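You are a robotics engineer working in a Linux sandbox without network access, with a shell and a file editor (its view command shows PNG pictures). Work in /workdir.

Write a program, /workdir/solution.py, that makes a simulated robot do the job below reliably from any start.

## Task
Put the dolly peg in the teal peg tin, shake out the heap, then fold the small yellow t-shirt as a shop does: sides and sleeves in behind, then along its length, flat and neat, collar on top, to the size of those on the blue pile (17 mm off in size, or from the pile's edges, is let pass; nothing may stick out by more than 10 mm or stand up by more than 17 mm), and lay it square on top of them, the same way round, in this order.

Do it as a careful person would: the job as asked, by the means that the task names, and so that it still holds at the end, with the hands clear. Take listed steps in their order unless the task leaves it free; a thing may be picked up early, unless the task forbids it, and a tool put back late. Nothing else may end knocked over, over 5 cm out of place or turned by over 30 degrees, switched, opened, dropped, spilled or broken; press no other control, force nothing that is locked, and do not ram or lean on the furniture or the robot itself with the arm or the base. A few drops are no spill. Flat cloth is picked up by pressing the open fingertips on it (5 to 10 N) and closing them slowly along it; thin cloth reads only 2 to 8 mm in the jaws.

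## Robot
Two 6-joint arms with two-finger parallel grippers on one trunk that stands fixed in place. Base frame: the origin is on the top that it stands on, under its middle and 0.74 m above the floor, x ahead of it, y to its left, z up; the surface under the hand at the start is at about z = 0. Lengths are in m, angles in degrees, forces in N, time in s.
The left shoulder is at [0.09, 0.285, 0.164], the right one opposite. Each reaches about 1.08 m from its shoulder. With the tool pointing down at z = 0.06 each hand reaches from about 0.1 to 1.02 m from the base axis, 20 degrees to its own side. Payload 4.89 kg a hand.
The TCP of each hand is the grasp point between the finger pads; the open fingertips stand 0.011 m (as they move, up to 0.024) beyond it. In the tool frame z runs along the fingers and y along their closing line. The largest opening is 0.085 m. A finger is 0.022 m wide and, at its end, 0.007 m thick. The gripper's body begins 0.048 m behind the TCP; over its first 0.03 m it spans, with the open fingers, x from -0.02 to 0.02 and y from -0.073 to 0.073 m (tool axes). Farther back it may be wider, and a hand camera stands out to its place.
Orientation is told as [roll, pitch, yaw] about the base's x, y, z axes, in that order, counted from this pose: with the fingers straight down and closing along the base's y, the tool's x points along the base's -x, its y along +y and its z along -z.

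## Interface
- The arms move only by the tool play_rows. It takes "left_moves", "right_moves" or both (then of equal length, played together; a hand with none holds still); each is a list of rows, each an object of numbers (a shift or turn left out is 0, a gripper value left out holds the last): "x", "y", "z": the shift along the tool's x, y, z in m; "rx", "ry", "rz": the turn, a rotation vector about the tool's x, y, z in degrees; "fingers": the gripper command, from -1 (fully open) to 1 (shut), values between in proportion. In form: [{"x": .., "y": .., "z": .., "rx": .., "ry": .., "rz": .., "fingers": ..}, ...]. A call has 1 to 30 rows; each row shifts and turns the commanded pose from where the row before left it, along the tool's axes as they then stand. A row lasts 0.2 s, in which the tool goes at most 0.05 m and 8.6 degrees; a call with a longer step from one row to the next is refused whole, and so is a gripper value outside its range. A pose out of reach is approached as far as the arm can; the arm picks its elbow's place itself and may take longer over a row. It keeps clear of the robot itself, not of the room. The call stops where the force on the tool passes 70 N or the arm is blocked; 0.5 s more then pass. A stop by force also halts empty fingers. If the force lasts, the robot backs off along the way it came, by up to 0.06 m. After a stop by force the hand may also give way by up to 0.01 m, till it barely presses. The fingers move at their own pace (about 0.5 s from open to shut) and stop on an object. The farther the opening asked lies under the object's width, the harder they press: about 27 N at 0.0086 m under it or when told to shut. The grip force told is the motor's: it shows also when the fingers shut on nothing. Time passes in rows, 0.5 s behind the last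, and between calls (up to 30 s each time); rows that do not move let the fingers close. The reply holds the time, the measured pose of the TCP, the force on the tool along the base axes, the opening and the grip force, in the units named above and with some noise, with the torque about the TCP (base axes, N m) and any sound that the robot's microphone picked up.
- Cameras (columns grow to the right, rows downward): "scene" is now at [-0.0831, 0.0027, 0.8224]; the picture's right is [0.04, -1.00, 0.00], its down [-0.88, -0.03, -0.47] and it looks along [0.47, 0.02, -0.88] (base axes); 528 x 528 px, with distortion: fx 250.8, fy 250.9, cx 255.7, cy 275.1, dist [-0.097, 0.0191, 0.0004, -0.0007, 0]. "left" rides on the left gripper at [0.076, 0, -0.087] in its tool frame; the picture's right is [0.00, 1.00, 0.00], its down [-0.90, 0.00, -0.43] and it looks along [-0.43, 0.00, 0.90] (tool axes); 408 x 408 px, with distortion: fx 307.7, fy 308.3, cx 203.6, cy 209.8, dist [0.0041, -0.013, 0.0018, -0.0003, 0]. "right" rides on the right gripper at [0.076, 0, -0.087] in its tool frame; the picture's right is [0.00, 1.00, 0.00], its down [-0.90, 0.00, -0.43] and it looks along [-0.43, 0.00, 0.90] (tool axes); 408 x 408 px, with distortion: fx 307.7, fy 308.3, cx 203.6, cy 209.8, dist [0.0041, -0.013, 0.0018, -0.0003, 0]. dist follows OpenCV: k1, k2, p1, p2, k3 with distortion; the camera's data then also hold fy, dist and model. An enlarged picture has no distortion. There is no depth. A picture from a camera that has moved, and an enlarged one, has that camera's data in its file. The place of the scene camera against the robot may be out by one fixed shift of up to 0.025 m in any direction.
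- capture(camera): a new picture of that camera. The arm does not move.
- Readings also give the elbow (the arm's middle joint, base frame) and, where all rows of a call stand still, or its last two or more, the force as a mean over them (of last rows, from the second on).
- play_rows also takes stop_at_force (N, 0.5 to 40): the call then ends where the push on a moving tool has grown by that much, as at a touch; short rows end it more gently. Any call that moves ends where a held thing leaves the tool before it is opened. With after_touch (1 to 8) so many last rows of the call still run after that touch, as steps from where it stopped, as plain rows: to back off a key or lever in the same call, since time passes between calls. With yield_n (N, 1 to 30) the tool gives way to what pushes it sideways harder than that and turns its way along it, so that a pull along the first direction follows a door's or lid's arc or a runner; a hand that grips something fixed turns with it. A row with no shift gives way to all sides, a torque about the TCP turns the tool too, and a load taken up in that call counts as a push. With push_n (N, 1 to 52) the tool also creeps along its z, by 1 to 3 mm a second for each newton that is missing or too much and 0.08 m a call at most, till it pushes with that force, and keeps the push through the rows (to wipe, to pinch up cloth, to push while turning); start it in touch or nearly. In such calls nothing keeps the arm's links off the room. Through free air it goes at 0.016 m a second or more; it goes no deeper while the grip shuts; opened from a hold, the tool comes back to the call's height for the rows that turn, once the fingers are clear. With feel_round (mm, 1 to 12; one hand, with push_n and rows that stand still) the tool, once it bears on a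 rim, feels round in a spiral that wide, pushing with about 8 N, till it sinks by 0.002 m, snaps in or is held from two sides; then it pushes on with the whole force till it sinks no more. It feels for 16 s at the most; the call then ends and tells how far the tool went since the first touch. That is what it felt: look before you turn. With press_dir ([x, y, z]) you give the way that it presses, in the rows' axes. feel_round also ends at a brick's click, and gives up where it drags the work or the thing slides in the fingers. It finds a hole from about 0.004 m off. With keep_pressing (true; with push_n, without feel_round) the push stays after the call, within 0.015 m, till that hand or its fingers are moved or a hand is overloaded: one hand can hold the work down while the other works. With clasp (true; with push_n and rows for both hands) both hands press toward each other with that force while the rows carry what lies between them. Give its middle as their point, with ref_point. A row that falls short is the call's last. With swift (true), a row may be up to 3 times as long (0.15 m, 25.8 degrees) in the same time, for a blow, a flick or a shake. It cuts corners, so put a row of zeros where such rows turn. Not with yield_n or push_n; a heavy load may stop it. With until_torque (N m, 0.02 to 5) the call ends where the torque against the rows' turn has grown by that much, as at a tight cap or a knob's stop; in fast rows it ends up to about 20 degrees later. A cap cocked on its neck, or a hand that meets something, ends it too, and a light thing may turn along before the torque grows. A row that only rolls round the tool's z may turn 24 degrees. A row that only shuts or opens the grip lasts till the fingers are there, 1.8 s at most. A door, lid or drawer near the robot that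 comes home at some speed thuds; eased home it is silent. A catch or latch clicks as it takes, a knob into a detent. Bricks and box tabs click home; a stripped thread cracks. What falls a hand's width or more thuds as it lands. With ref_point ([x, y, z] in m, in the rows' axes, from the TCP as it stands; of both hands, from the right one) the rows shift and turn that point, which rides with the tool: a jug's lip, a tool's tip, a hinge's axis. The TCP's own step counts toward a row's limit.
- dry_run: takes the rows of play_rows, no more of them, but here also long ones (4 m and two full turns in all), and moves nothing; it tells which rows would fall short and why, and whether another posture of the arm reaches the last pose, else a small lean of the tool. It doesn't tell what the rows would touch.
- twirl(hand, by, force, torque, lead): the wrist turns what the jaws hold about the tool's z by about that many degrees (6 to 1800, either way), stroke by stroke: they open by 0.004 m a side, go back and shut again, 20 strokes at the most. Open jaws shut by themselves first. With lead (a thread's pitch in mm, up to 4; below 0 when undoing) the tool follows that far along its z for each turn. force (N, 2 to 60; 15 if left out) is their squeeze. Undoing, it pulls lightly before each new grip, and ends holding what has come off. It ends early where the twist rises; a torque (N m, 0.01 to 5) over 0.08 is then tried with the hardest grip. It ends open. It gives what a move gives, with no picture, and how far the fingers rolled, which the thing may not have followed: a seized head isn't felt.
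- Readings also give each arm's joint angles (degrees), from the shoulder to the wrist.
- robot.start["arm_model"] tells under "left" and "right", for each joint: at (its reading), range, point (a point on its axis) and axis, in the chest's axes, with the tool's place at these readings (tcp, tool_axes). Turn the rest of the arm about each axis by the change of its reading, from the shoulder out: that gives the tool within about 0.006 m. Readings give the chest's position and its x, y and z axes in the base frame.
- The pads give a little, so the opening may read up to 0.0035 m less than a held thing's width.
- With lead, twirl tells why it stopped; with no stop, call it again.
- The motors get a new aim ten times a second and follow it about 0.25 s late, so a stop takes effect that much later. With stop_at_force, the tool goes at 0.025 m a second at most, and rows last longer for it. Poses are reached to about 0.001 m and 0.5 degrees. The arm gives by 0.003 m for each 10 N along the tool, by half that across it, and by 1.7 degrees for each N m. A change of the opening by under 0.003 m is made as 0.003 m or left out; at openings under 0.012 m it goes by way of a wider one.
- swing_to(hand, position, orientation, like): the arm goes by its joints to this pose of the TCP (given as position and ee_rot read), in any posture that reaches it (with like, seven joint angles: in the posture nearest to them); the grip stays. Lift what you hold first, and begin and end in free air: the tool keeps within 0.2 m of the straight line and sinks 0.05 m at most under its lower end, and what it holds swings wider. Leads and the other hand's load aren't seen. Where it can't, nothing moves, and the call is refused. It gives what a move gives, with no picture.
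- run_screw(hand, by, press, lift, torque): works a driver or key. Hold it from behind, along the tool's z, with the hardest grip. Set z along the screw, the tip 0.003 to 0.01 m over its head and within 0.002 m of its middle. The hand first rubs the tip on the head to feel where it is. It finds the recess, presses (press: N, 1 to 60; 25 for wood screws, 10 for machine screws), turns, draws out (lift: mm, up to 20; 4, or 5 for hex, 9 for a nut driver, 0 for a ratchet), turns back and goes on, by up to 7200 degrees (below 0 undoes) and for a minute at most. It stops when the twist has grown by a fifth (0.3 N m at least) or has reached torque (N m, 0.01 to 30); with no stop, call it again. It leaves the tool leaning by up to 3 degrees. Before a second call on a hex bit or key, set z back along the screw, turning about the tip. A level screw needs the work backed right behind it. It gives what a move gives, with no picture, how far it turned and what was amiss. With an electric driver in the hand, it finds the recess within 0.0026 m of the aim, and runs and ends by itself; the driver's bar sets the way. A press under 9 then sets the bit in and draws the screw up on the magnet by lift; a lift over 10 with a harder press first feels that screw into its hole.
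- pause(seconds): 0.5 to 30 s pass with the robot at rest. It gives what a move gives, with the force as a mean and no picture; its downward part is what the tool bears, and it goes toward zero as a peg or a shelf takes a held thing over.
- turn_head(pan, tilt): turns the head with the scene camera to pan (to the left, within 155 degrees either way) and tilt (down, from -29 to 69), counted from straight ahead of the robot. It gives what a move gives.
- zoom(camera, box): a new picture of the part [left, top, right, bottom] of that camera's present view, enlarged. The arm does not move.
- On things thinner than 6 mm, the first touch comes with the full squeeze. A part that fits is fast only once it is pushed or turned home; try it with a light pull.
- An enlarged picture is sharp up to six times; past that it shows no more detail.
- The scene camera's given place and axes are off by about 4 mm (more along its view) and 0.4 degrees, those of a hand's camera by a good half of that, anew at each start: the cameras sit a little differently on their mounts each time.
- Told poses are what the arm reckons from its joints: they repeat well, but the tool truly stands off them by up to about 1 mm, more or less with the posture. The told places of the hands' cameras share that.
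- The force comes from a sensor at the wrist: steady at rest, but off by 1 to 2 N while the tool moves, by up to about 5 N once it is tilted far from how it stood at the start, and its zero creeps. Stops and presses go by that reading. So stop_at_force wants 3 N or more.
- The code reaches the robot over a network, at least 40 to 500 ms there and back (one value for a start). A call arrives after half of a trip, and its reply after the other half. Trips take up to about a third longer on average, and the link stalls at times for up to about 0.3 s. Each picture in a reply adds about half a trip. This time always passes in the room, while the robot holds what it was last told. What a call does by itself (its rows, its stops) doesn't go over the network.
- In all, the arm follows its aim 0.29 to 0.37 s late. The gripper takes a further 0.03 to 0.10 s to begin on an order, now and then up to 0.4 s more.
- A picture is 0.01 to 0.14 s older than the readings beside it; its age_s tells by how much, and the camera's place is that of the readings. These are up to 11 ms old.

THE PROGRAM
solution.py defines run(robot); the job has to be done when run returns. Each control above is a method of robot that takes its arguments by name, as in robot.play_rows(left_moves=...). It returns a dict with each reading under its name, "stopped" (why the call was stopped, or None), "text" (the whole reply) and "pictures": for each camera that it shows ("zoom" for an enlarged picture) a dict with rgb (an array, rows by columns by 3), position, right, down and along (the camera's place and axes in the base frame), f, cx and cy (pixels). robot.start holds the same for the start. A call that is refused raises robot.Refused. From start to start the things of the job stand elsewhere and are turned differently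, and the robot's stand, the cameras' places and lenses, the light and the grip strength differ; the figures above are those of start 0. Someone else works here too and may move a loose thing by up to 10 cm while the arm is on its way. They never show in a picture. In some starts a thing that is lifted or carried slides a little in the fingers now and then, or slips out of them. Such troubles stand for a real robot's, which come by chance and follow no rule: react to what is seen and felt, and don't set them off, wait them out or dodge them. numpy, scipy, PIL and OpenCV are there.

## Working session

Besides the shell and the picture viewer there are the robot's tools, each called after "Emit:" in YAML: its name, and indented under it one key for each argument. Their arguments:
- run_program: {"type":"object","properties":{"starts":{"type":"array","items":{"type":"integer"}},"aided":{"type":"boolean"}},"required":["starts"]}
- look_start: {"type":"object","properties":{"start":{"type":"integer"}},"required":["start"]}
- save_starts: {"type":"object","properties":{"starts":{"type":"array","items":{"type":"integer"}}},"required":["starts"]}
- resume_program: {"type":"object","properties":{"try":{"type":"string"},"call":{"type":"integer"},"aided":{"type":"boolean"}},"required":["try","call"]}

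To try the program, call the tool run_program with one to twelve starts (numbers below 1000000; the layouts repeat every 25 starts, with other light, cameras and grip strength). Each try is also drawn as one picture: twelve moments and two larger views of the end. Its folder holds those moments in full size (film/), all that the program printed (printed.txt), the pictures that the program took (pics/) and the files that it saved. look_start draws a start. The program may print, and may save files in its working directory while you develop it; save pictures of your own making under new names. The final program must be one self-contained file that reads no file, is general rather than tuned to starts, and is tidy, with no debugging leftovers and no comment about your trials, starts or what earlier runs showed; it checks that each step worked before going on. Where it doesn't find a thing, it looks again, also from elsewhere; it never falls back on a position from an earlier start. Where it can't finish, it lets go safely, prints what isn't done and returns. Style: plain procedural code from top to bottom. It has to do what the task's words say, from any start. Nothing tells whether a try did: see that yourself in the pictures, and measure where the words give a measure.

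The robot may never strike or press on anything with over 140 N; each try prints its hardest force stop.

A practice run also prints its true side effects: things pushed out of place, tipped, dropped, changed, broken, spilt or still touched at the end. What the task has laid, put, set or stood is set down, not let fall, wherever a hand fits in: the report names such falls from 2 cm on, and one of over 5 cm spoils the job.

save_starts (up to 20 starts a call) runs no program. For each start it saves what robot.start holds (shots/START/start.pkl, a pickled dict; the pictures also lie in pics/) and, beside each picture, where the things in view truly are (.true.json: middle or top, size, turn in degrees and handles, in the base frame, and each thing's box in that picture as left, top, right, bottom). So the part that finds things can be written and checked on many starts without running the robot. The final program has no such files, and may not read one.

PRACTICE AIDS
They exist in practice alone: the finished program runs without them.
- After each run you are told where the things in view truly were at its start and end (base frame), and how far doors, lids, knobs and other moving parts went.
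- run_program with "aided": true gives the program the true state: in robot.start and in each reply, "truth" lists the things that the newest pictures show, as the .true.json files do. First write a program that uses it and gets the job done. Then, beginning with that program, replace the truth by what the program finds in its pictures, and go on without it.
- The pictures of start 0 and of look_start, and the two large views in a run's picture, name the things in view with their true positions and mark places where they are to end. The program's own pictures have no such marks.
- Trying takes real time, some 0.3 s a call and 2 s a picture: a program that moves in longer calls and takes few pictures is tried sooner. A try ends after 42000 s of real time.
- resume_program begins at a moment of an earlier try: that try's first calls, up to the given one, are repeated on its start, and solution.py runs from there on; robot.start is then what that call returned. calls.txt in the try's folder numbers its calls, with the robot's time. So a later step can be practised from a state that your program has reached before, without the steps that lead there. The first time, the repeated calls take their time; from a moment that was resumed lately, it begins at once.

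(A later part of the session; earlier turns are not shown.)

```bash
cd /workdir && cat p3_shirt.py p5_peg.py
```

```text
def true_mount(camera, pic, seen, truly):
    """Notes the turn of the camera on its mount that explains why a point was seen elsewhere than it is."""
    axes = np.array([pic[name] for name in ('right', 'down', 'along')])
    rays = [axes @ unit(np.r_[xy, 0] - pic['position']) for xy in (truly, seen)]
    NOW['mount'][camera] = Rotation.from_rotvec(np.cross(*rays)).as_matrix() @ NOW['mount'].get(camera, np.eye(3))


def true_camera(robot, pic, mask):
    """Sees the shirt from the same place with the camera upside down: half of the difference is the mount's error."""
    seen = to_xy(np.argwhere(mask)).mean(0)
    move(robot, {'left': [viewpoint(*OVERVIEW, True)]})
    middle = (seen + to_xy(np.argwhere(shirt_mask(top_view(picture(robot, 'left'))))).mean(0)) / 2
    say('MOUNT', (middle - seen).round(4))
    if np.linalg.norm(middle - seen) < 0.012:
        true_mount('left', pic, seen, middle)


def free_room(pic, mask):
    """Map of the distances to the nearest other thing and to the end of the table in view; below zero beyond them."""
    view = top_view(pic)
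    bg, gr, light = ratios(view)
    bare = (np.abs(bg - 1) < 0.15) & (np.abs(gr - 1) < 0.1) & (light > 0.45)
    bare = largest(ndimage.binary_closing(bare | grown(mask, 6), iterations=2))
    across = bare.sum(1) * CELL
    beyond = ndimage.binary_opening(view.max(2) == 0, iterations=2)
    beyond[np.argmax(across) + np.argmax(across[np.argmax(across):] < 0.6 * across.max()):] = True
    labels, _ = ndimage.label(~bare & ~grown(beyond, 12))
    things = (labels > 0) & (np.bincount(labels.ravel())[labels] * CELL ** 2 > 0.002)
    scale = 1 + 0.02 / pic['position'][2]       # their tops stand nearer to the camera than they seem to
    things |= ndimage.affine_transform(things, [scale, scale], (1 - scale) * to_cell(pic['position'][:2]), order=0)
    return distances_to(things, beyond)


def fitted(shape, mask):
    """Pose of the shape on the mask, how well each of its points lies and how well all of it does."""
    u, v = np.abs(shape[0]).T
    worth = np.where(v < 0.21, np.where((u < 0.075) & (v < 0.1), 2.0, 1.0), 0.45)
    pose, good = find_pose(shape, rim(outline(mask)), worth)
    return pose, good, good @ worth / worth.sum()


def parts(good, side):
    """How well the parts of the shirt's outline lie, with those of one side."""
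    u, v = SHIRT[0].T * [[side], [1]]
    where = {'neck': (np.abs(u) < 0.07) & (v < 0.03), 'hem': (v > 0.425) & (u > 0), 'shoulder': (u > 0.07) & (u < 0.135) & (v < 0.06),
             'sleeve': u > 0.16, 'flank': (u > 0.15) & (v > 0.2) & (v < 0.42)}
    return {name: float(good[points].mean()) for name, points in where.items()}


def front_shows(pic, pose):
    """Whether the seam of a deep neckline runs below the back of the collar."""
    uv = np.stack(np.mgrid[-90:90, 0:110], -1) / 1000
    px = project(pic, np.dstack([on_table(pose, uv), np.full(uv.shape[:2], 0.004)]))
    shade = np.log(cv2.remap(np.ascontiguousarray(pic['rgb']), px[..., 0], px[..., 1], cv2.INTER_LINEAR)[..., :2].sum(2) + 10.0)
    uu, mixed, vv = (ndimage.gaussian_filter(shade - shade.mean(), 1.3, order) for order in ((2, 0), (1, 1), (0, 2)))
    grain = np.median(np.abs(uu[40:140, 35:]) + np.abs(vv[40:140, 35:]))
    shift, half, depth, skew = (a.reshape(-1, 1) for a in np.mgrid[-8:9:2, 45:66:3, 30:90:1.5, -12:13:4])
    t = np.linspace(-0.85, 0.85, 60)
    drop = (1 - t ** 2) ** 0.7
    u, v = 90 + shift + half * t + skew * drop, 14 + depth * drop
    du, dv = np.gradient(u, axis=1), np.gradient(v, axis=1)
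    i, j = np.round(u).astype(int), np.round(v).astype(int)
    dark = (uu[i, j] * dv ** 2 - 2 * mixed[i, j] * du * dv + vv[i, j] * du ** 2) / (du ** 2 + dv ** 2) / grain
    seam = np.clip(dark, -1, 5).reshape(-1, 3, 20).mean(2).min(1).max()
    say('SEAM %.2f' % seam)
    return seam > 1.2


def side_to_take(pose, good, score, mask):
    """The side whose shoulder and hem's corner both lie free, or 0; the collar has to lie toward the left hand."""
    found = [(0, 0)]
    for side in (1, -1):
        fit, corner = parts(good, side), on_shirt(pose, hem_corner(pose, mask, side)) * [side, 1]
        known = score > 0.42 or score > 0.36 and fit['neck'] > 0.4
        if known and -15 < wrapped(pose[2]) < 165 and 0.04 < corner[0] < 0.22 and 0.3 < corner[1] < 0.47:
            found.append((fit['shoulder'] + fit['sleeve'], side))
    return max(found)[1]


def look_at(robot, hand, xy, size, z, shift=0.0, reverse=False):
    """Enlarged picture of a square of that size from nearly straight above, and the table's colour in it."""
    height = min(size + 0.1, 0.62)
    slant = max(0, np.degrees(np.arctan((xy[0] - 0.25 - 0.3 * (0.95 - height)) / height)))
    travel(robot, {hand: viewpoint(xy + [0, shift], height, slant, reverse)})
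    pic = picture(robot, hand)
    return close_up(robot, hand, pic, np.r_[xy, z], size), table_white(top_view(pic))


def relief(pics, xy, base):
    """Heights of those places over the base: where two pictures taken side by side show the same there, else 0."""
    greys = [np.log(pic['rgb'][..., :2].sum(2, dtype=np.float32) + 10) for pic in pics]
    weaves = [ndimage.gaussian_filter(grey, 1) - ndimage.gaussian_filter(grey, (1, 5)) for grey in greys]
    weaves = [np.clip(weave, -0.015, 0.015) for weave in weaves]
    levels, match = np.arange(-0.004, 0.07, 0.001), []
    for z in levels:
        pixels = [project(pic, np.dstack([xy, np.full(xy.shape[:2], base + z)])) for pic in pics]
        a, b = (cv2.remap(weave, px[..., 0], px[..., 1], cv2.INTER_LINEAR) for weave, px in zip(weaves, pixels))
        ab, aa, bb = (cv2.GaussianBlur(product, (0, 0), 2) for product in (a * b, a * a, b * b))
        match.append(cv2.GaussianBlur(ab / np.sqrt(aa * bb + 1e-12), (0, 0), 2.5))
    return np.where(np.max(match, 0) > 0.6, levels[np.argmax(match, 0)], 0)


def misfit(shape, pose, mask):
    """The widest gap between the shirt's outline and the shape's."""
    gaps = spatial.distance.cdist(on_shirt(pose, outline(mask)), shape[0])
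    return max(gaps.min(0).max(), gaps.min(1).max())


def find_pile(robot):
    """Pose of the top shirt of the pile: the mean of two views with the camera either way up."""
    for xy in ((0.22, -0.21), (0.3, -0.35), (0.3, -0.05)):
        travel(robot, {'right': viewpoint(xy, 0.48)})
        mask = pile_mask(top_view(picture(robot, 'right'), 0.033), None)
        if area(mask) < 0.02:
            continue
        fits = []
        for reverse in (True, False):
            zoom, white = look_at(robot, 'right', outline(mask).mean(0), 0.32, 0.033, 0, reverse)
            fits.append(fitted(PACKET, pile_mask(top_view(zoom, 0.033), white)))
        change = np.r_[fits[1][0][:2] - fits[0][0][:2], wrapped(fits[1][0][2] - fits[0][0][2])]
        say('PILE', fits[0][0].round(4), change.round(4), fits[0][2], fits[1][2])
        if min(fit[2] for fit in fits) > 0.6 and (np.abs(change) < [0.015, 0.015, 5]).all():
            pose = fits[0][0] + change / 2
            true_mount('right', zoom, *(on_table(p, (0, FOLDED_LENGTH / 2)) for p in (fits[1][0], pose)))
            return np.r_[pose[:2], wrapped(pose[2])]
    raise Trouble('the blue pile is nowhere to be seen')


# ---------------------------------------------------------------- the peg

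PEG_LENGTH, PEG_WIDTH = 0.099, 0.016
TIN_SIZE, TIN_HEIGHT = np.array([0.075, 0.135]), 0.04
TIN = rim(TIN_SIZE / 2 * [(1, 1), (-1, 1), (-1, -1), (1, -1)])
NEAR_VIEWS = (((0.06, -0.13), 0.4, -10), ((0.08, -0.06), 0.42, -22), ((0.06, -0.2), 0.4, -10), ((0.2, -0.2), 0.55, 0))


def patches(mask, least):
    """The places of the cells of each patch of the mask that has at least that area."""
    labels, _ = ndimage.label(mask)
    return [to_xy(np.argwhere(labels == 1 + k)) for k in np.nonzero(np.bincount(labels.ravel())[1:] * CELL ** 2 > least)[0]]


def wood_patches(pic, z, brightness, least):
    bg, gr, light = ratios(top_view(pic, z))
    wood = ndimage.binary_opening((bg < 0.87) & (bg > 0.5) & (gr < 1.0) & (light > brightness))
    return patches(ndimage.binary_closing(wood, iterations=2), least)


def teal_places(pic):
    bg, gr, light = ratios(top_view(pic, 0.7 * TIN_HEIGHT))
    teal = ndimage.binary_opening((gr > 1.4) & (bg < 1.12) & (bg > 0.75) & (light > 0.05), iterations=2)
    return np.vstack(patches(teal, 0.0004) + [np.zeros((0, 2))])


def find_peg(pic, z):
    """Middle and direction of the peg, if it lies at that height."""
    for brightness in (0.4, 0.55, 0.7):
        for points in wood_patches(pic, z, brightness, 0.0007):
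            middle, size, angle = cv2.minAreaRect(points.astype(np.float32))
            miss = np.sort(size) + CELL - [PEG_WIDTH, PEG_LENGTH]
            if np.abs(miss).max() < 0.01 and len(points) * CELL ** 2 > 0.65 * size[0] * size[1]:
                return np.r_[middle, z], angle + 90 * (size[1] > size[0])
    return None


def find_tin(pic):
    """Pose of the tin: its middle and the direction of its length that points to the robot's left."""
    teal = teal_places(pic)
    if len(teal) * CELL ** 2 < 0.004:
        return None
    pose, good = find_pose(TIN, rim(cv2.convexHull(teal.astype(np.float32))[:, 0].astype(float)), np.ones(len(TIN[0])))
    say('   tin', pose.round(3), good.mean().round(2))
    return np.r_[pose[:2], pose[2] % 180] if good.mean() > 0.5 else None


def share_within(tin, points, margin):
    return (np.abs(on_shirt(tin, points)) < TIN_SIZE / 2 + margin).all(1).mean() if len(points) else 0


def look_for_peg(robot):
    """The tin and the peg, or no peg if it lies in the tin; the room beside the tin and the pile is noted."""
    for view in NEAR_VIEWS:
        travel(robot, {'right': viewpoint(*view)})
        pic = picture(robot, 'right')
        kept(pic, 'near')
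        tin = find_tin(pic)
        if tin is None:
            continue
        if any(share_within(tin, points, 0) > 0.95 for points in wood_patches(pic, 0.012, 0.15, 0.0005)):
            return tin, None
        things = (np.abs(on_shirt(tin, to_xy(np.stack(np.indices(MAP_SHAPE), -1)))) < TIN_SIZE / 2).all(2)
        pile, peg = pile_mask(top_view(pic, 0.033), None), find_peg(pic, PILE_TOP + PEG_WIDTH / 2)
        if not peg or not value_at(pile, peg[0][:2]):
            things, peg = things | pile, find_peg(pic, PEG_WIDTH / 2)
        if peg:
            NOW['room'] = distances_to(things)
            return tin, peg
    raise Trouble('the peg or its tin is nowhere to be seen')


def carried(grip, rest):
    """The peg's way: out from the mast and the table's edge, and round."""
    out = varied(grip, [max(grip[0], rest[0]) + 0.04, (grip[1] + rest[1]) / 2], 0.11, width=0)
    return [varied(grip, z=0.1, width=0), out, varied(rest, z=0.1, width=0)]


def grips_along(peg, pitch, offset):
    """Stances that hold the peg level, so far from its middle; the hand leans along it, clear of the robot."""
    along = peg[1] + 180 * (heading(peg[1]) @ [1, -0.3] < 0)
    return [leaning(peg[0][:2] + offset * heading(yaw), peg[0][2] - 0.003 + 0.0002 * abs(roll), yaw, pitch, roll, 0.036)
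            for yaw in (along, along + 180) for roll in (0, 10, -10, 18)]


def plan_for_peg(robot, peg, tin):
    """Stances that hold the peg on the table and in the tin, and how far from its middle; None if the hand has no room."""
    for pitch, offset in ((22, 0.012), (22, 0.02), (10, 0.02), (0, 0.022), (32, 0.026)):
        rests = [leaning(tin[:2] + offset * heading(yaw), 0.009, yaw, pitch, roll, 0)
                 for yaw in (tin[2], tin[2] + 180) for roll in (0, 10, -10, 18)]
        for grip in grips_along(peg, pitch, offset):
            grip = grip if clearance(grip) > 0.007 else varied(grip, width=0.027)
            say('   clear %.3f' % clearance(grip))
            if clearance(grip) > 0.004 and in_reach(robot, {'right': [varied(grip, z=0.11), grip]}):
                for rest in rests:
                    if in_reach(robot, {'right': carried(grip, rest) + [rest]}):
                        say('PLAN', pitch, offset, grip.round(3).tolist(), rest.round(3).tolist())
                        return grip, rest, offset
    return None


def draw_peg_clear(robot, peg):
    """Sets the shut fingers on the peg and draws it away from the tin, the pile, the mast and the table's edge."""
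    body = peg[0][:2] + np.linspace(-0.5, 0.5, 7)[:, None] * PEG_LENGTH * heading(peg[1])
    shifts = 0.035 * heading(np.arange(0, 360, 20)).T
    later = body + np.multiply.outer((0.5, 1), shifts)[:, :, None]
    room = np.min([value_at(NOW['room'], later)[..., 0], np.linalg.norm(later, axis=3) - 0.04, later[..., 0] + 0.08], (0, 3)).sum(0)
    for pitch, offset in ((22, 0.004), (10, 0.01), (28, 0.022), (38, 0.032), (48, 0.036)):
        for grip in grips_along(peg, pitch, offset):
            on = varied(grip, z=grip[2] + 0.014, width=0)
            way = [varied(on, z=0.1), on]
            if clearance(on) > -0.002 and in_reach(robot, {'right': way}):
                for shift in shifts[np.argsort(-room)[:4]]:
                    if in_reach(robot, {'right': way + [varied(s, s[:2] + shift) for s in way[::-1]]}):
                        say('DRAW', pitch, offset, shift.round(3), on.round(3), clearance(on))
                        return drag(robot, on, shift)
    raise Trouble('the hand cannot reach the peg')


def drag(robot, on, shift):
    """Feels for what lies under the stance and, if it is at that height, presses on it and draws it along."""
    travel(robot, {'right': varied(on, z=on[2] + 0.03)}, 0.11)
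    move(robot, {'right': [varied(on, z=on[2] - 0.006)]}, stop_at_force=3)
    start = standing('right')
    if NOW['reply']['stopped'] and start[2] < on[2] + 0.009:
        down = tool_axes(start).T @ [0, 0, -1]
        move(robot, {'right': [varied(start, start[:2] + shift)]}, step=0.005, push_n=4, press_dir=down.tolist(), stop_at_force=15)
    move(robot, {'right': [varied(standing('right'), z=0.1)]})


def holds_peg():
    return NOW['reply']['right_finger_force'] > 5 and 0.005 < opening('right') < PEG_WIDTH + 0.006


def take_peg(robot, peg, grip):
    """Grips the peg, if it still lies there when the hand is over it and nothing is in the fingers' way."""
    travel(robot, {'right': varied(grip, z=grip[2] + 0.1)})
    again = find_peg(picture(robot, 'right'), peg[0][2])
    say('hover', peg, again)
    if not again or np.linalg.norm(again[0] - peg[0]) > 0.01 or abs(wrapped(2 * (again[1] - peg[1]))) > 12:
        raise Trouble('the peg is no longer where it was seen')
    grip = varied(grip, grip[:2] + again[0][:2] - peg[0][:2])
    move(robot, {'right': [varied(grip, z=max(grip[2], TIN_HEIGHT) + 0.01)]})
    move(robot, {'right': [grip]}, stop_at_force=5)
    if standing('right')[2] < grip[2] + 0.005:
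        move(robot, {'right': [varied(standing('right'), width=0)]})
    if not holds_peg():
        raise Trouble('the peg is not in the fingers')


def allow_for_slide(pic, rest, offset):
    """The stance shifted by as much as the end of the peg shows it to have slid in the fingers."""
    hand = standing('right')
    line = np.r_[hand[:2], bearing(-np.cross(tool_axes(hand)[:, 1], [0, 0, -1]))]
    uv = on_shirt(line, np.vstack(wood_patches(pic, hand[2] + 0.003, 0.15, 0.00004) + [np.zeros((0, 2))]))
    reach = uv[np.abs(uv[:, 0]) < 0.009, 1]
    slide = reach.max() - PEG_LENGTH / 2 - offset if len(reach) else 0
    say('slide %.3f' % slide, line.round(3))
    return varied(rest, rest[:2] + np.clip(slide, -0.06, 0.025) * heading(line[2]))


def set_peg_down(robot, rest, anyway):
    """Lowers the peg till it is there or touches something, and lets it go if it is there."""
    move(robot, {'right': [varied(rest, z=0.07, width=0)]})
    move(robot, {'right': [varied(rest, width=0)]}, stop_at_force=3)
    free = varied(standing('right'), width=0.028)
    if anyway or free[2] < rest[2] + 0.015:
        move(robot, {'right': [free, free, varied(free, z=0.11)]}, step=0.025)


def carry_peg(robot, tin, grip, rest, offset):
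    """Lays the held peg in the tin; where the tin has gone or the peg does not go in, it is laid back."""
    move(robot, {'right': carried(grip, rest)}, step=0.03)
    pic = picture(robot, 'right')
    kept(pic, 'overtin')
    if share_within(tin, teal_places(pic), 0.012) > 0.93:
        set_peg_down(robot, allow_for_slide(pic, rest, offset), False)
    if holds_peg():
        move(robot, {'right': [varied(standing('right'), z=0.1)] + carried(grip, rest)[1::-1]}, step=0.03)
        set_peg_down(robot, allow_for_slide(picture(robot, 'right'), grip, offset), True)


def put_peg_away(robot):
    for _ in range(10):
        tin, peg = look_for_peg(robot)
        if not peg:
            return
        try:
            plan = plan_for_peg(robot, peg, tin)
            if plan:
                take_peg(robot, peg, plan[0])
                carry_peg(robot, tin, *plan)
            else:
                draw_peg_clear(robot, peg)
        except Trouble as trouble:
            say('TROUBLE', trouble)
            print('Putting the peg away: %s.' % trouble)
            if holds_peg():
                set_peg_down(robot, varied(standing('right'), z=0.006), True)
    raise Trouble('the peg is not in the tin')
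```

```bash
cd /workdir && cat p6_job.py dev.py
```

```text
# ---------------------------------------------------------------- the job

TIME_FOR_TRIES = 1250       # no new beginning is made with the shirt after so many seconds
OFF_AT_MOST, OUT_AT_MOST, UP_AT_MOST = 0.017, 0.01, 0.017


def let_go(robot):
    """Lowers what the hands hold, from up high onto the free part of the table, and opens them."""
    heard(robot.pause(seconds=0.5))
    shut = {hand: varied(standing(hand), width=0) for hand in HANDS if opening(hand) < 0.02}
    if not shut:
        return
    middle = np.mean([s[:3] for s in shut.values()], 0)
    shift = (AIRY - middle[:2]) * (middle[2] > 0.1)
    try:
        move(robot, {hand: [varied(s, s[:2] + shift)] for hand, s in shut.items()})
        move(robot, {hand: [varied(s, s[:2] + shift, min(s[2], 0.025))] for hand, s in shut.items()}, stop_at_force=5)
    except Trouble as trouble:
        print('While letting go: %s.' % trouble)
    play(robot, {hand: [{'fingers': fingers(0.05)}] for hand in shut})
    NOW['aim'].clear()


def examine(robot, shape, pose, z, name):
    """Looks closely at the cloth that should lie as the shape; gives its pose and its mask."""
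    points = on_table(pose, shape[0])
    zoom, white = look_at(robot, 'left', (points.max(0) + points.min(0)) / 2, np.ptp(points, axis=0).max() + 0.09, z)
    mask = shirt_mask(top_view(zoom, z), white)
    found = fitted(shape, mask)[0]
    if abs(wrapped(found[2] - pose[2])) > 30:
        found = settle_pose(shape, rim(outline(mask)), pose)[0]
    seen(name, zoom, white, z, shape, pose, found, mask)
    return found, mask


def open_up(robot, heaped):
    """Works on the shirt till it lies open and flat, front up; gives its pose, its mask and a side that lies free."""
    opened, setbacks, hung = 0, 0, True
    while NOW['reply']['time_s'] < TIME_FOR_TRIES:
        try:
            if heaped or setbacks > 1:
                say('== hoist')
                hoist(robot)
            released = [standing(hand)[:2] for hand in HANDS]
            pic, mask = survey(robot)
            heaped = area(mask) < 0.02
            if heaped:
                continue
            if 'left' not in NOW['mount']:
                true_camera(robot, pic, mask)
            pose, good, score = fitted(SHIRT, mask)
            side = 0 if setbacks == 1 else side_to_take(pose, good, score, mask)
            fit_seen(pic, mask, pose, good, score, side)
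            if not side:
                say('== spread')
                hung = spread(robot, mask, farthest(corners_of(mask), released), not hung)
            else:
                front = front_shows(close_up(robot, 'left', pic, np.r_[on_table(pose, (0, 0.04)), 0], 0.2), pose)
                if opened and front and area(mask) > 0.115 and min(parts(good, side).values()) > max(0.8 - 0.12 * opened, 0.3):
                    return *examine(robot, SHIRT, pose, 0.004, 'open'), side
                say('== open')
                lay_open(robot, pose, mask, side, not front)
                opened += 1
            setbacks = 0
        except (Trouble, robot.Refused) as trouble:
            say('TROUBLE', trouble)
            print('Opening the shirt: %s.' % trouble)
            let_go(robot)
            setbacks += 1
    raise Trouble('the shirt does not come to lie open')


def fold_up(robot, pose, mask, side):
    """Folds both sides in and then the length, and makes sure of each fold before the next."""
    say('== first', side)
    pose, mask = examine(robot, FOLDED_ONCE[-side], fold_first_side(robot, pose, mask, side), 0.004, 'once')
    widths = np.ptp(edges_of(pose, mask, np.arange(0.26, 0.41, 0.02)), axis=1)
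    if not np.all(np.abs(widths - 0.245) < 0.024) or misfit(FOLDED_ONCE[-side], pose, mask) > 0.045:
        raise Trouble('the first side does not lie flat')
    say('== second')
    fold_second_side(robot, pose, mask, side)
    pose, mask = examine(robot, STRIP, pose, 0.008, 'strip')
    if misfit(STRIP, pose, mask) > 0.03:
        raise Trouble('the second side does not lie flat')
    say('== hem')
    fold_hem_up(robot, pose, mask)
    pose, mask = examine(robot, PACKET, pose, 0.014, 'packet')
    if misfit(PACKET, pose, mask) > 0.025:
        raise Trouble('the length is not folded neatly')
    return pose, mask


def bulges(pics, mask):
    """How far the shirt on the pile stands over its usual height at most, and the places that do, the highest first."""
    box = ndimage.find_objects(mask.astype(int))[0]
    xy = to_xy(np.stack(np.mgrid[box], -1))
    heights = np.where(ndimage.binary_erosion(mask, iterations=4)[box], relief(pics, xy, PILE_TOP), 0)
    kept_relief(heights, 'end')
    rise = ndimage.grey_opening(heights, 8) - np.median(heights[heights > 0])
    highest, spots = rise.max(), []
    rise[~ndimage.binary_erosion(mask, iterations=9)[box]] = 0
    while rise.max() > 0.007 and len(spots) < 6:
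        spots.append(xy.reshape(-1, 2)[np.argmax(rise)])
        rise[np.linalg.norm(xy - spots[-1], axis=2) < 0.04] = 0
    say('RELIEF end [%.3f %.3f]' % (np.median(heights[heights > 0]), highest), len(spots))
    return highest, spots


def inspect_pile(robot, pile):
    """How far the shirt's four edges lie outside the pile's, and its bulges."""
    middle, z = on_table(pile, (0, FOLDED_LENGTH / 2)), PILE_TOP + 0.016
    (zoom, white), (other, _) = (look_at(robot, 'right', middle, 0.34, z, shift) for shift in (0, -0.1))
    view = top_view(zoom, z)
    mask = shirt_mask(view, white)
    uv = on_shirt(pile, outline(mask))
    seen('end', zoom, white, z, PACKET, pile, pile, mask); store(other, None, 'endB'); say('BLUE %.4f' % area(pile_mask(view, white)), 'misfit %.3f' % misfit(PACKET, pile, mask))
    if misfit(PACKET, pile, mask) > 0.035 or area(pile_mask(view, white)) > 0.008:
        raise Trouble('the shirt does not lie square on the pile')
    return np.r_[[-FOLDED_WIDTH / 2, 0] - uv.min(0), uv.max(0) - [FOLDED_WIDTH / 2, FOLDED_LENGTH]], *bulges([zoom, other], mask)


def finish(robot, pile):
    """Pats the shirt on the pile flat and makes sure that it lies as asked; gives its measures."""
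    edges, highest, spots = inspect_pile(robot, pile)
    for enough in (0.008, 0.012, 0.014):
        if spots and highest > enough:
            say('== pat')
            pat(robot, on_table(pile, (0, FOLDED_LENGTH / 2)), spots)
            edges, highest, spots = inspect_pile(robot, pile)
    sizes = edges[:2] + edges[2:]
    measures = 'it is %+.0f mm off in width and %+.0f mm in length, its edges lie %+.0f to %+.0f mm outside the pile\'s and it stands up by %.0f mm' % tuple(
        1000 * np.r_[sizes, edges.min(), edges.max(), highest])
    say('MEASURE', np.round(edges * 1000), round(highest, 3))
    if max(np.abs(sizes).max(), -edges.min()) > OFF_AT_MOST or edges.max() > OUT_AT_MOST or highest > UP_AT_MOST:
        raise Trouble(measures)
    return measures


def fold_onto_pile(robot):
    """Where a step goes wrong, the shirt is opened out again and folded anew."""
    heaped = True
    while NOW['reply']['time_s'] < TIME_FOR_TRIES:
        try:
            lie = open_up(robot, heaped)
            heaped = False
            pose, mask = fold_up(robot, *lie)
            heaped = True
            pile = find_pile(robot)
            say('== pile', pile.round(4), truth('blue'))
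            lay_on_pile(robot, pose, mask, pile)
            return finish(robot, pile)
        except (Trouble, robot.Refused) as trouble:
            say('FAILED', trouble)
            print('Folding the shirt: %s.' % trouble)
            let_go(robot)
    raise Trouble('there is no time for another try')


def run(robot):
    heard(robot.start)
    setup(robot)
    undone = 'the peg is not put away and the shirt is not folded'
    try:
        put_peg_away(robot)
        undone = 'the shirt does not lie folded on the pile as asked'
        print('Done. The peg is in its tin and the shirt on the pile: %s.' % fold_onto_pile(robot))
        say('== done')
    except (Trouble, robot.Refused) as trouble:
        print('Not done: %s (%s).' % (undone, trouble))
        let_go(robot)
    try:
        travel(robot, {hand: stance((0.5, 0.22 * SIDE[hand]), 0.3, 0, OPEN) for hand in HANDS}, 0.14)
    except Trouble as trouble:
        print('The hands are not back at rest: %s.' % trouble)


import time, traceback
LOG = open("log.txt", "w")
VAR = {}
def say(*a):
    print(*a, file=LOG, flush=True)
def start_id(robot):
    T = {0: (0.5716, 0.3984), 1: (0.6022, 0.3664), 2: (0.5525, 0.3899), 3: (0.5689, 0.2973), 4: (0.5522, 0.4323), 5: (0.4442, 0.4156), 6: (0.453, 0.4144), 7: (0.4917, 0.3953), 8: (0.623, 0.4898), 9: (0.5048, 0.3463), 10: (0.4682, 0.3079), 11: (0.4797, 0.2914), 12: (0.5465, 0.4235), 13: (0.5829, 0.4362), 14: (0.4909, 0.4503), 15: (0.5563, 0.3829), 16: (0.5777, 0.3779), 17: (0.5999, 0.4415), 18: (0.5291, 0.3607), 19: (0.5954, 0.5124), 20: (0.6386, 0.4717), 21: (0.4813, 0.377), 22: (0.536, 0.4711), 23: (0.5924, 0.4736), 24: (0.4971, 0.3382)}
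    p = robot.start['left_position']
    return min(T, key=lambda k: abs(T[k][0] - p[0]) + abs(T[k][1] - p[1]))
def truth(word):
    return [t for t in NOW['reply'].get('truth', []) if word in t['name']]
def tr():
    NOW['truth'] = NOW['reply'].get('truth')
    for t in truth('yellow'):
        say('   TRUTH', {k: v for k, v in t.items() if k not in ('name', 'box')})
def trace(r, hands):
    say('  t=%.1f' % r['time_s'], '(%d)' % (time.time() % 100000), *['%s %s %s w=%.4f F=%s' % (h[0], r[h + '_position'], [round(a) for a in r[h + '_ee_rot']], r[h + '_grip_width'], r[h + '_ft_force']) for h in hands], (r['stopped'] or '')[:200],
        *[l[:300] for l in r['text'].split('\n') if not l.startswith(('time_s', 'left_', 'right_', 'chest', 'head pan', 'left joints', 'right joints', 'stopped'))])
COUNT = [0]
def store(pic, zoom, kind):
    import pickle
    COUNT[0] += 1
    pickle.dump(dict(pic=pic, zoom=zoom, kind=kind, truth=NOW.get('truth')), open('d%02d_%s.pkl' % (COUNT[0], kind), 'wb'))
def keep(name, img, marks=(), pose=None, good=None, shape=None):
    shape = SHIRT if shape is None else shape
    im = np.ascontiguousarray(img[..., ::-1])
    for p in marks:
        cv2.circle(im, tuple(int(v) for v in to_cell(p[:2])[::-1]), 4, (0, 0, 255), 1)
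    COUNT[0] += 1
    say('KEEP', COUNT[0], name)
    if pose is not None:
        for p, g in list(zip(on_table(pose, shape[0]), np.ones(len(shape[0])) if good is None else good))[::3]:
            i, j = np.clip(np.round(to_cell(p)).astype(int), 0, 678); im[i, j] = (0, int(200 * g), int(255 * (1 - g)))
    cv2.imwrite('v%02d_%s.png' % (COUNT[0], name), im[::-1, ::-1])
def snap(robot, name):
    if 'scene' not in robot.start['pictures']:
        return
    a, b = standing('left'), standing('right')
    p = (a[:3] + b[:3]) / 2 - [0, 0, 0.1 if a[2] > 0.2 else 0]
    z = close_up(robot, 'scene', robot.start['pictures']['scene'], p, {'hang': 0.6, 'release': 0.3}.get(name, 0.45))
    COUNT[0] += 1
    cv2.imwrite('s%02d_%s.png' % (COUNT[0], name), z['rgb'][..., ::-1])
def kept(pic, name):
    COUNT[0] += 1
    cv2.imwrite('z%02d_%s.png' % (COUNT[0], name), pic['rgb'][..., ::-1])
    store(pic, None, name)
def kept_relief(h, name):
    COUNT[0] += 1
    im = cv2.applyColorMap(np.clip(np.nan_to_num(h) / 0.05 * 255, 0, 255).astype('u1'), cv2.COLORMAP_JET) * np.isfinite(h)[..., None]
    cv2.imwrite('z%02d_%sH.png' % (COUNT[0], name), im.astype('u1')[::-1, ::-1])
def report(pose, mask, name):
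    e = edges_of(pose, mask, np.arange(0.04, 0.42, 0.04))
    uv = on_shirt(pose, outline(mask))
    say('PROFILE', name, np.round(pose, 3).tolist(), 'lo', np.round(e[:, 0] * 1000), 'hi', np.round(e[:, 1] * 1000), 'v', np.round(uv[:, 1].min() * 1000), np.round(uv[:, 1].max() * 1000))
def seen(name, zoom, white, z, shape, pose, found, mask):
    say('SEEN', name, 'score 0', 'misfit %.3f' % misfit(shape, found, mask), 'off', np.round(on_shirt(pose, found[:2]), 3), round(wrapped(found[2] - pose[2]), 1))
    keep(name, top_view(zoom, z), pose=found, shape=shape); kept(dict(zoom, white=white), name); report(found, mask, name)
def fit_seen(pic, mask, pose, good, score, side):
    say('FIT', np.round(pose, 3).tolist(), 'score %.2f area %.4f' % (score, area(mask)), side, {n: round(g, 2) for n, g in parts(good, side or 1).items()})
    keep('fit', top_view(pic), pose=pose, good=good); store(pic, None, 'fit')
def setup(robot):
    global TIME_FOR_TRIES
    TIME_FOR_TRIES = 330
    VAR['slack'] = 0.004
    say('key', start_id(robot), time.time())
```

```bash
cd /workdir && ls runs | tail -30 && ls runs/039_start26 runs/039_start26/pics | head -120 && head -c 2500 runs/039_start26/calls.txt && cat tmp/t.py && cat mock.py && df -h . | tail -1; which black flake8 pyflakes; python3 -c "import pyflakes" ; python3 --version
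```

```text
039_start39
039_start40
039_start43
039_start45
039_start49
040_start30
041_start30
042_start50
042_start54
042_start55
042_start58
042_start59
042_start63
042_start65
042_start66
042_start68
042_start70
042_start71
042_start72
043_start56
043_start60
043_start75
043_start79
043_start88
043_start93
043_start95
043_start97
044_start93
045_start93
046_start93
runs/039_start26:
calls.txt
d02_near.pkl
d04_overtin.pkl
d06_near.pkl
d08_fit.pkl
d12_fit.pkl
d15_fit.pkl
d18_open.pkl
d22_once.pkl
d26_strip.pkl
d30_packet.pkl
d34_end.pkl
d35_endB.pkl
d39_end.pkl
d40_endB.pkl
film
film.png
log.txt
pics
printed.txt
s10_hang.png
s13_hang.png
s19_hang.png
s23_pinched.png
s27_pinched.png
s31_carry.png
solution.py
v07_fit.png
v09_trail.png
v11_fit.png
v14_fit.png
v16_open.png
v20_once.png
v24_strip.png
v28_packet.png
v32_end.png
v37_end.png
z01_near.png
z03_overtin.png
z05_near.png
z17_open.png
z21_once.png
z25_strip.png
z29_packet.png
z33_end.png
z36_endH.png
z38_end.png
z41_endH.png

runs/039_start26/pics:
000_left.json
000_left.png
000_right.json
000_right.png
000_scene.json
000_scene.png
002_right.json
002_right.png
010_right.json
010_right.png
016_right.json
016_right.png
023_right.json
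023_right.png
026_left.json
026_left.png
037_left.json
037_left.png
040_left.json
040_left.png
048_left.json
048_left.png
058_zoom.json
058_zoom.png
064_left.json
064_left.png
065_zoom.json
065_zoom.png
075_zoom.json
075_zoom.png
080_left.json
080_left.png
081_zoom.json
081_zoom.png
083_left.json
083_left.png
084_zoom.json
084_zoom.png
092_zoom.json
092_zoom.png
097_left.json
097_left.png
098_zoom.json
098_zoom.png
104_zoom.json
104_zoom.png
109_left.json
109_left.png
110_zoom.json
110_zoom.png
116_zoom.json
116_zoom.png
121_left.json
121_left.png
122_zoom.json
122_zoom.png
124_right.json
124_right.png
126_right.json
126_right.png
127_zoom.json
127_zoom.png
130_right.json
130_right.png
131_zoom.json
131_zoom.png
138_zoom.json
138_zoom.png
142_right.json
1 3.1 s play_rows
2 3.3 s capture
3 3.9 s dry_run
4 4.2 s dry_run
5 4.4 s dry_run
6 4.6 s dry_run
7 4.9 s dry_run
8 7.2 s play_rows
9 7.4 s capture
10 8.9 s play_rows
11 11.7 s play_rows
12 13.2 s play_rows
13 17.7 s play_rows
14 17.9 s capture
15 19.3 s play_rows
16 22.8 s play_rows
17 25.1 s play_rows
18 29.0 s play_rows
19 29.3 s capture
20 32.8 s play_rows
21 33.0 s capture
22 35.9 s play_rows
23 37.2 s play_rows
24 43.1 s play_rows
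25 46.7 s play_rows
26 49.2 s play_rows
27 53.5 s play_rows
28 57.4 s play_rows
29 57.6 s capture
30 63.5 s play_rows
31 63.7 s capture
32 70.0 s play_rows
33 73.9 s play_rows
34 75.0 s play_rows
35 81.8 s play_rows
36 85.5 s play_rows
37 85.7 s capture
38 86.4 s dry_run
39 90.3 s play_rows
40 98.5 s play_rows
41 99.6 s play_rows
42 103.8 s play_rows
43 107.0 s play_rows
44 107.3 s zoom
45 111.9 s play_rows
46 114.1 s play_rows
47 119.2 s play_rows
48 119.4 s capture
49 120.0 s zoom
50 120.4 s dry_run
51 126.5 s play_rows
52 135.0 s play_rows
53 136.1 s play_rows
54 141.7 s play_rows
55 144.1 s play_rows
56 144.3 s zoom
57 149.8 s play_rows
58 152.3 s play_rows
59 156.4 s play_rows
60 156.7 s capture
61 157.3 s zoom
62 159.3 s play_rows
63 159.6 s capture
64 159.9 s zoom
65 160.4 s dry_run
66 164.7 s play_rows
67 173.1 s play_rows
68 174.3 s play_rows
69 177.2 s play_rows
70 177.4 s zoom
71 182.4 s play_rows
72 185.0 s play_rows
73 189.5 s play_rows
74 189.8 s capture
75 190.1 s zoom
76 190.7 s dry_run
77 195.4 s play_rows
78 198.3 s play_rows
79 199.4 s play_rows
80 199.6 s zoom
81 202.9 s play_rows
82 205.6 s play_rows
83 210.1 s play_rows
84 210.4 s capture
85 210.7 s zoom
86 211.2 s dry_run
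87 216.2 s play_rows
88 223.8 s play_rows
89 225.2 s play_rows
90 225.4 s zoom
91 229.7 s play_rows
92 232.2 s play_rows
93 237.4 s play_rows
94 237.6 s capture
95 238.0 s zoom
96 241.3 s play_rows
97 241.6 s capture
98 247.7 s play_rows
99 248.0 s capture
100 248.3 s zoom
101 254.3 s play_rows
102 254.6 s capture
103 254.9 s zoom
104 255.4 s dry_run
105 260.8 s play_rows
106 264.2 s play_rows
107 265.4 s play_rows
108 269.3 s play_rows
109 269.5 s zoom
110 274.9 s play_rows
111 277.8 s play_rows
112 281.9 s play_rows
113 282.1 s capture
114 282.7 s zoom
115 284.7 s play_rows
116 284.9 s capture
117 285.2 s zoom
118 288.1 s play_rows
119 288.3 s dry_run
120 291.6 s play_rows
121 291.9 s dry_run
122 295.0 s play_rows
123 295.2 s dry_run
124 298.1 s play_rows
125 298.4 s dry_run
126 301.9 s play_rows
127 302.1 s dry_run
128 306.0 s plaimport sys,os; sys.path.insert(0,'/workdir'); os.chdir('/workdir')
from mock import *
import solution as S
os.chdir('tmp')
def scene(poly):
    m=poly_map(poly); m[566:]=40; y=m[...,2]<100
    cv2.fillPoly(m,[((np.array([(0.11,-0.3),(0.34,-0.3),(0.34,-0.1),(0.11,-0.1)])-[-0.12,-0.75])/0.0015)[:,::-1].astype(np.int32)],(90,130,190))
    cv2.fillPoly(m,[((np.array([(0.35,0.28),(0.6,0.28),(0.6,0.5),(0.35,0.5)])-[-0.12,-0.75])/0.0015)[:,::-1].astype(np.int32)],(150,125,90))
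    m[y&(m[...,0]>60)]=(210,160,60); return m
T=S.SHIRT[0]; P=np.array([0.41,0.2,110])
def clip(P,lo,hi,vmax=1): return S.on_table(P,np.c_[np.clip(T[:,0],lo,hi),np.minimum(T[:,1],vmax)])
def after(name,f):
    g=getattr(S,name)
    def h(robot,*a):
        r=g(robot,*a); robot.maps=[f(r,a)]; return r
    setattr(S,name,h)
if hasattr(S,'open_up'):
    after('hoist',lambda r,a:scene([(0.5,-0.27),(0.4,0.0),(0.6,0.02)]))
    after('spread',lambda r,a:scene(clip(np.array([0.4,0.15,95.]),-0.1,1)))
    after('lay_open',lambda r,a:scene(clip(P,-1,1)))
    after('fold_first_side',lambda r,a:scene(S.on_table(r,S.FOLDED_ONCE[-a[2]][0])))
    after('fold_second_side',lambda r,a:scene(S.on_table(a[0],S.STRIP[0])))
    after('fold_hem_up',lambda r,a:scene(S.on_table(a[0],S.PACKET[0])))
    S.front_shows=lambda *a: True
    S.put_peg_away=lambda r:None
    S.find_pile=lambda r:np.array([0.335,-0.2,0.])
    after('lay_on_pile',lambda r,a:scene(S.on_table(a[2],S.PACKET[0])))
os.chdir('..')
for k in map(int,sys.argv[1:]):
    S.NOW['aim']={}
    M=Mock(k,[scene([(0.5,-0.27),(0.4,0.0),(0.6,0.02)])]); os.chdir('tmp'); S.run(M); os.chdir('..'); print(k,M.t,M.bad)
"""Kinematics-only stand-in: checks reach and row limits, draws scripted top views."""
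import numpy as np, cv2, pickle, sys
from scipy.spatial.transform import Rotation as Rot
R0=np.diag([-1.,1,-1])
def arm(hand,p,R):
    s=1 if hand=='left' else -1
    W=p-0.242*R[:,2]-np.array([0.06,0.42*s,0.164])
    rho=np.hypot(W[0],W[1])
    if rho<0.135: return None
    a=np.arctan2(W[1],W[0])+s*np.arcsin(0.127/rho)
    u=np.array([np.cos(a),np.sin(a),0]); n=np.array([-u[1],u[0],0])
    ax=np.cross(R[:,2],n); ax/=np.linalg.norm(ax)
    P=W-0.1*ax
    return np.hypot(P@u,P[2]), np.degrees(a)
class Mock:
    class Refused(Exception): pass
    def __init__(s,k,maps):
        s.start=pickle.load(open(f'shots/{k}/start.pkl','rb'))
        import json
        s.truth=json.load(open(f'shots/{k}/pics/000_scene.true.json'))['things']; s.start['truth']=s.truth
        s.p={h:np.array(s.start[h+'_position']) for h in ('left','right')}
        s.R={h:R0.copy() for h in s.p}; s.w={h:0.085 for h in s.p}; s.t=0; s.maps=maps; s.i=0; s.bad=0
    def reply(s,**kw):
        r=dict(stopped=None,text='',time_s=s.t,pictures={},truth=s.truth)
        for h in s.p:
            r[h+'_position']=[round(float(v),4) for v in s.p[h]]; r[h+'_ee_rot']=list(map(float,Rot.from_matrix(s.R[h]@R0).as_euler('xyz',degrees=True)))
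            r[h+'_grip_width']=max(s.w[h],0.005); r[h+'_ft_force']=[0,0,0]; r[h+'_finger_force']=25.
        r.update(kw); return r
    def play_rows(s,left_moves=None,right_moves=None,**kw):
        rows={h:v for h,v in (('left',left_moves),('right',right_moves)) if v}
        n={len(v) for v in rows.values()}; assert len(n)==1 and max(n)<=30,n
        k=3 if kw.get('swift') else 1; opened=False; worst={}
        for i in range(max(n)):
            for h,v in rows.items():
                r=v[i]; assert all(type(x) in (float,int) for x in r.values()),r
                d=np.array([r.get(c,0) for c in 'xyz']); w=np.array([r.get('r'+c,0) for c in 'xyz'])
                assert np.linalg.norm(d)<=0.05*k+1e-9 and np.linalg.norm(w)<=(24 if abs(w[0])+abs(w[1])<1e-9 else 8.6*k)+1e-9,r
                s.p[h]=s.p[h]+s.R[h]@d; s.R[h]=s.R[h]@Rot.from_rotvec(w,degrees=True).as_matrix()
                if 'fingers' in r:
                    new=(1-r['fingers'])/2*0.085; opened|=s.w[h]<0.002 and new>0.01; s.w[h]=new
                a=arm(h,s.p[h],s.R[h])
                if a is None or a[0]>0.81 or a[0]<0.13: worst[h]=('REACH',h,s.p[h].round(3),a)
                elif abs((np.degrees(np.arctan2(-s.R[h][1,0],-s.R[h][0,0]))-a[1]+180)%360-180)>165 and s.R[h][2,2]<-0.6: worst[h+'j']=('J6',h,s.p[h].round(3),a)
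            Wl,Wr=(s.p[h]-0.242*s.R[h][:,2] for h in ('left','right'))
            if (Wl-Wr)[1]<0.1 and np.linalg.norm((Wl-Wr)[:2])<0.22 or (Wl-Wr)[1]<-0.1: worst['x']=('ARMS',s.p['left'].round(2),s.p['right'].round(2))
        for v in worst.values(): print('!!',round(s.t,1),*v); s.bad+=1
        s.t+=0.2*max(n)+0.8; s.i+=opened
        return s.reply()
    def dry_run(s,**kw): return dict(text='every row is in reach',stopped=None,pictures={})
    def pause(s,seconds): s.t+=seconds; return s.reply()
    def turn_head(s,**kw): return s.reply()
    def cam(s,c):
        if c=='scene': return dict(s.start['pictures']['scene'])
        R=s.R[c]
        return dict(position=s.p[c]+R@[0.076,0,-0.087],right=R@[0,1,0],down=R@[-0.9025,0,-0.4307],along=R@[-0.4307,0,0.9025],f=307.7,cx=203.6,cy=209.8)
    def draw(s,p,n=408):
        v,u=np.mgrid[0:n,0:n]; d=p['along']+((u-p['cx'])/p['f'])[...,None]*p['right']+((v-p['cy'])/p['f'])[...,None]*p['down']
        X=p['position']+d*(-p['position'][2]/np.minimum(d[...,2],-1e-3))[...,None]
        m=s.maps[min(s.i,len(s.maps)-1)]
        p['rgb']=cv2.remap(m,((X[...,1]+0.75)/0.0015).astype('f4'),((X[...,0]+0.12)/0.0015).astype('f4'),1); return p
    def capture(s,camera):
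        p=s.cam(camera); return s.reply(pictures={camera:p if camera=='scene' and s.i==0 else s.draw(p,528 if camera=='scene' else 408)})
    def zoom(s,camera,box):
        p=s.cam(camera); n=528 if camera=='scene' else 408; k=n/(box[2]-box[0]); p.pop('dist',None); p.pop('fy',None)
        p.update(f=p['f']*k,cx=(p['cx']-box[0])*k,cy=(p['cy']-box[1])*k); return s.reply(pictures={'zoom':s.draw(p,n)})
def poly_map(poly):
    m=np.full((680,950,3),200,np.uint8)
    cv2.fillPoly(m,[((np.array(poly)-[-0.12,-0.75])/0.0015)[:,::-1].astype(np.int32)],(210,160,60)); return m
def saved(f): return np.ascontiguousarray(cv2.imread(f)[::-1,::-1,::-1])
/dev/vda        252G  5.8G   76G   8% /
Python 3.13.15which: no black in (/usr/local/sbin:/usr/local/bin:/usr/sbin:/usr/bin:/sbin:/bin)
which: no flake8 in (/usr/local/sbin:/usr/local/bin:/usr/sbin:/usr/bin:/sbin:/bin)
which: no pyflakes in (/usr/local/sbin:/usr/local/bin:/usr/sbin:/usr/bin:/sbin:/bin)
Traceback (most recent call last):
  File "<string>", line 1, in <module>
    import pyflakes
ModuleNotFoundError: No module named 'pyflakes'
```

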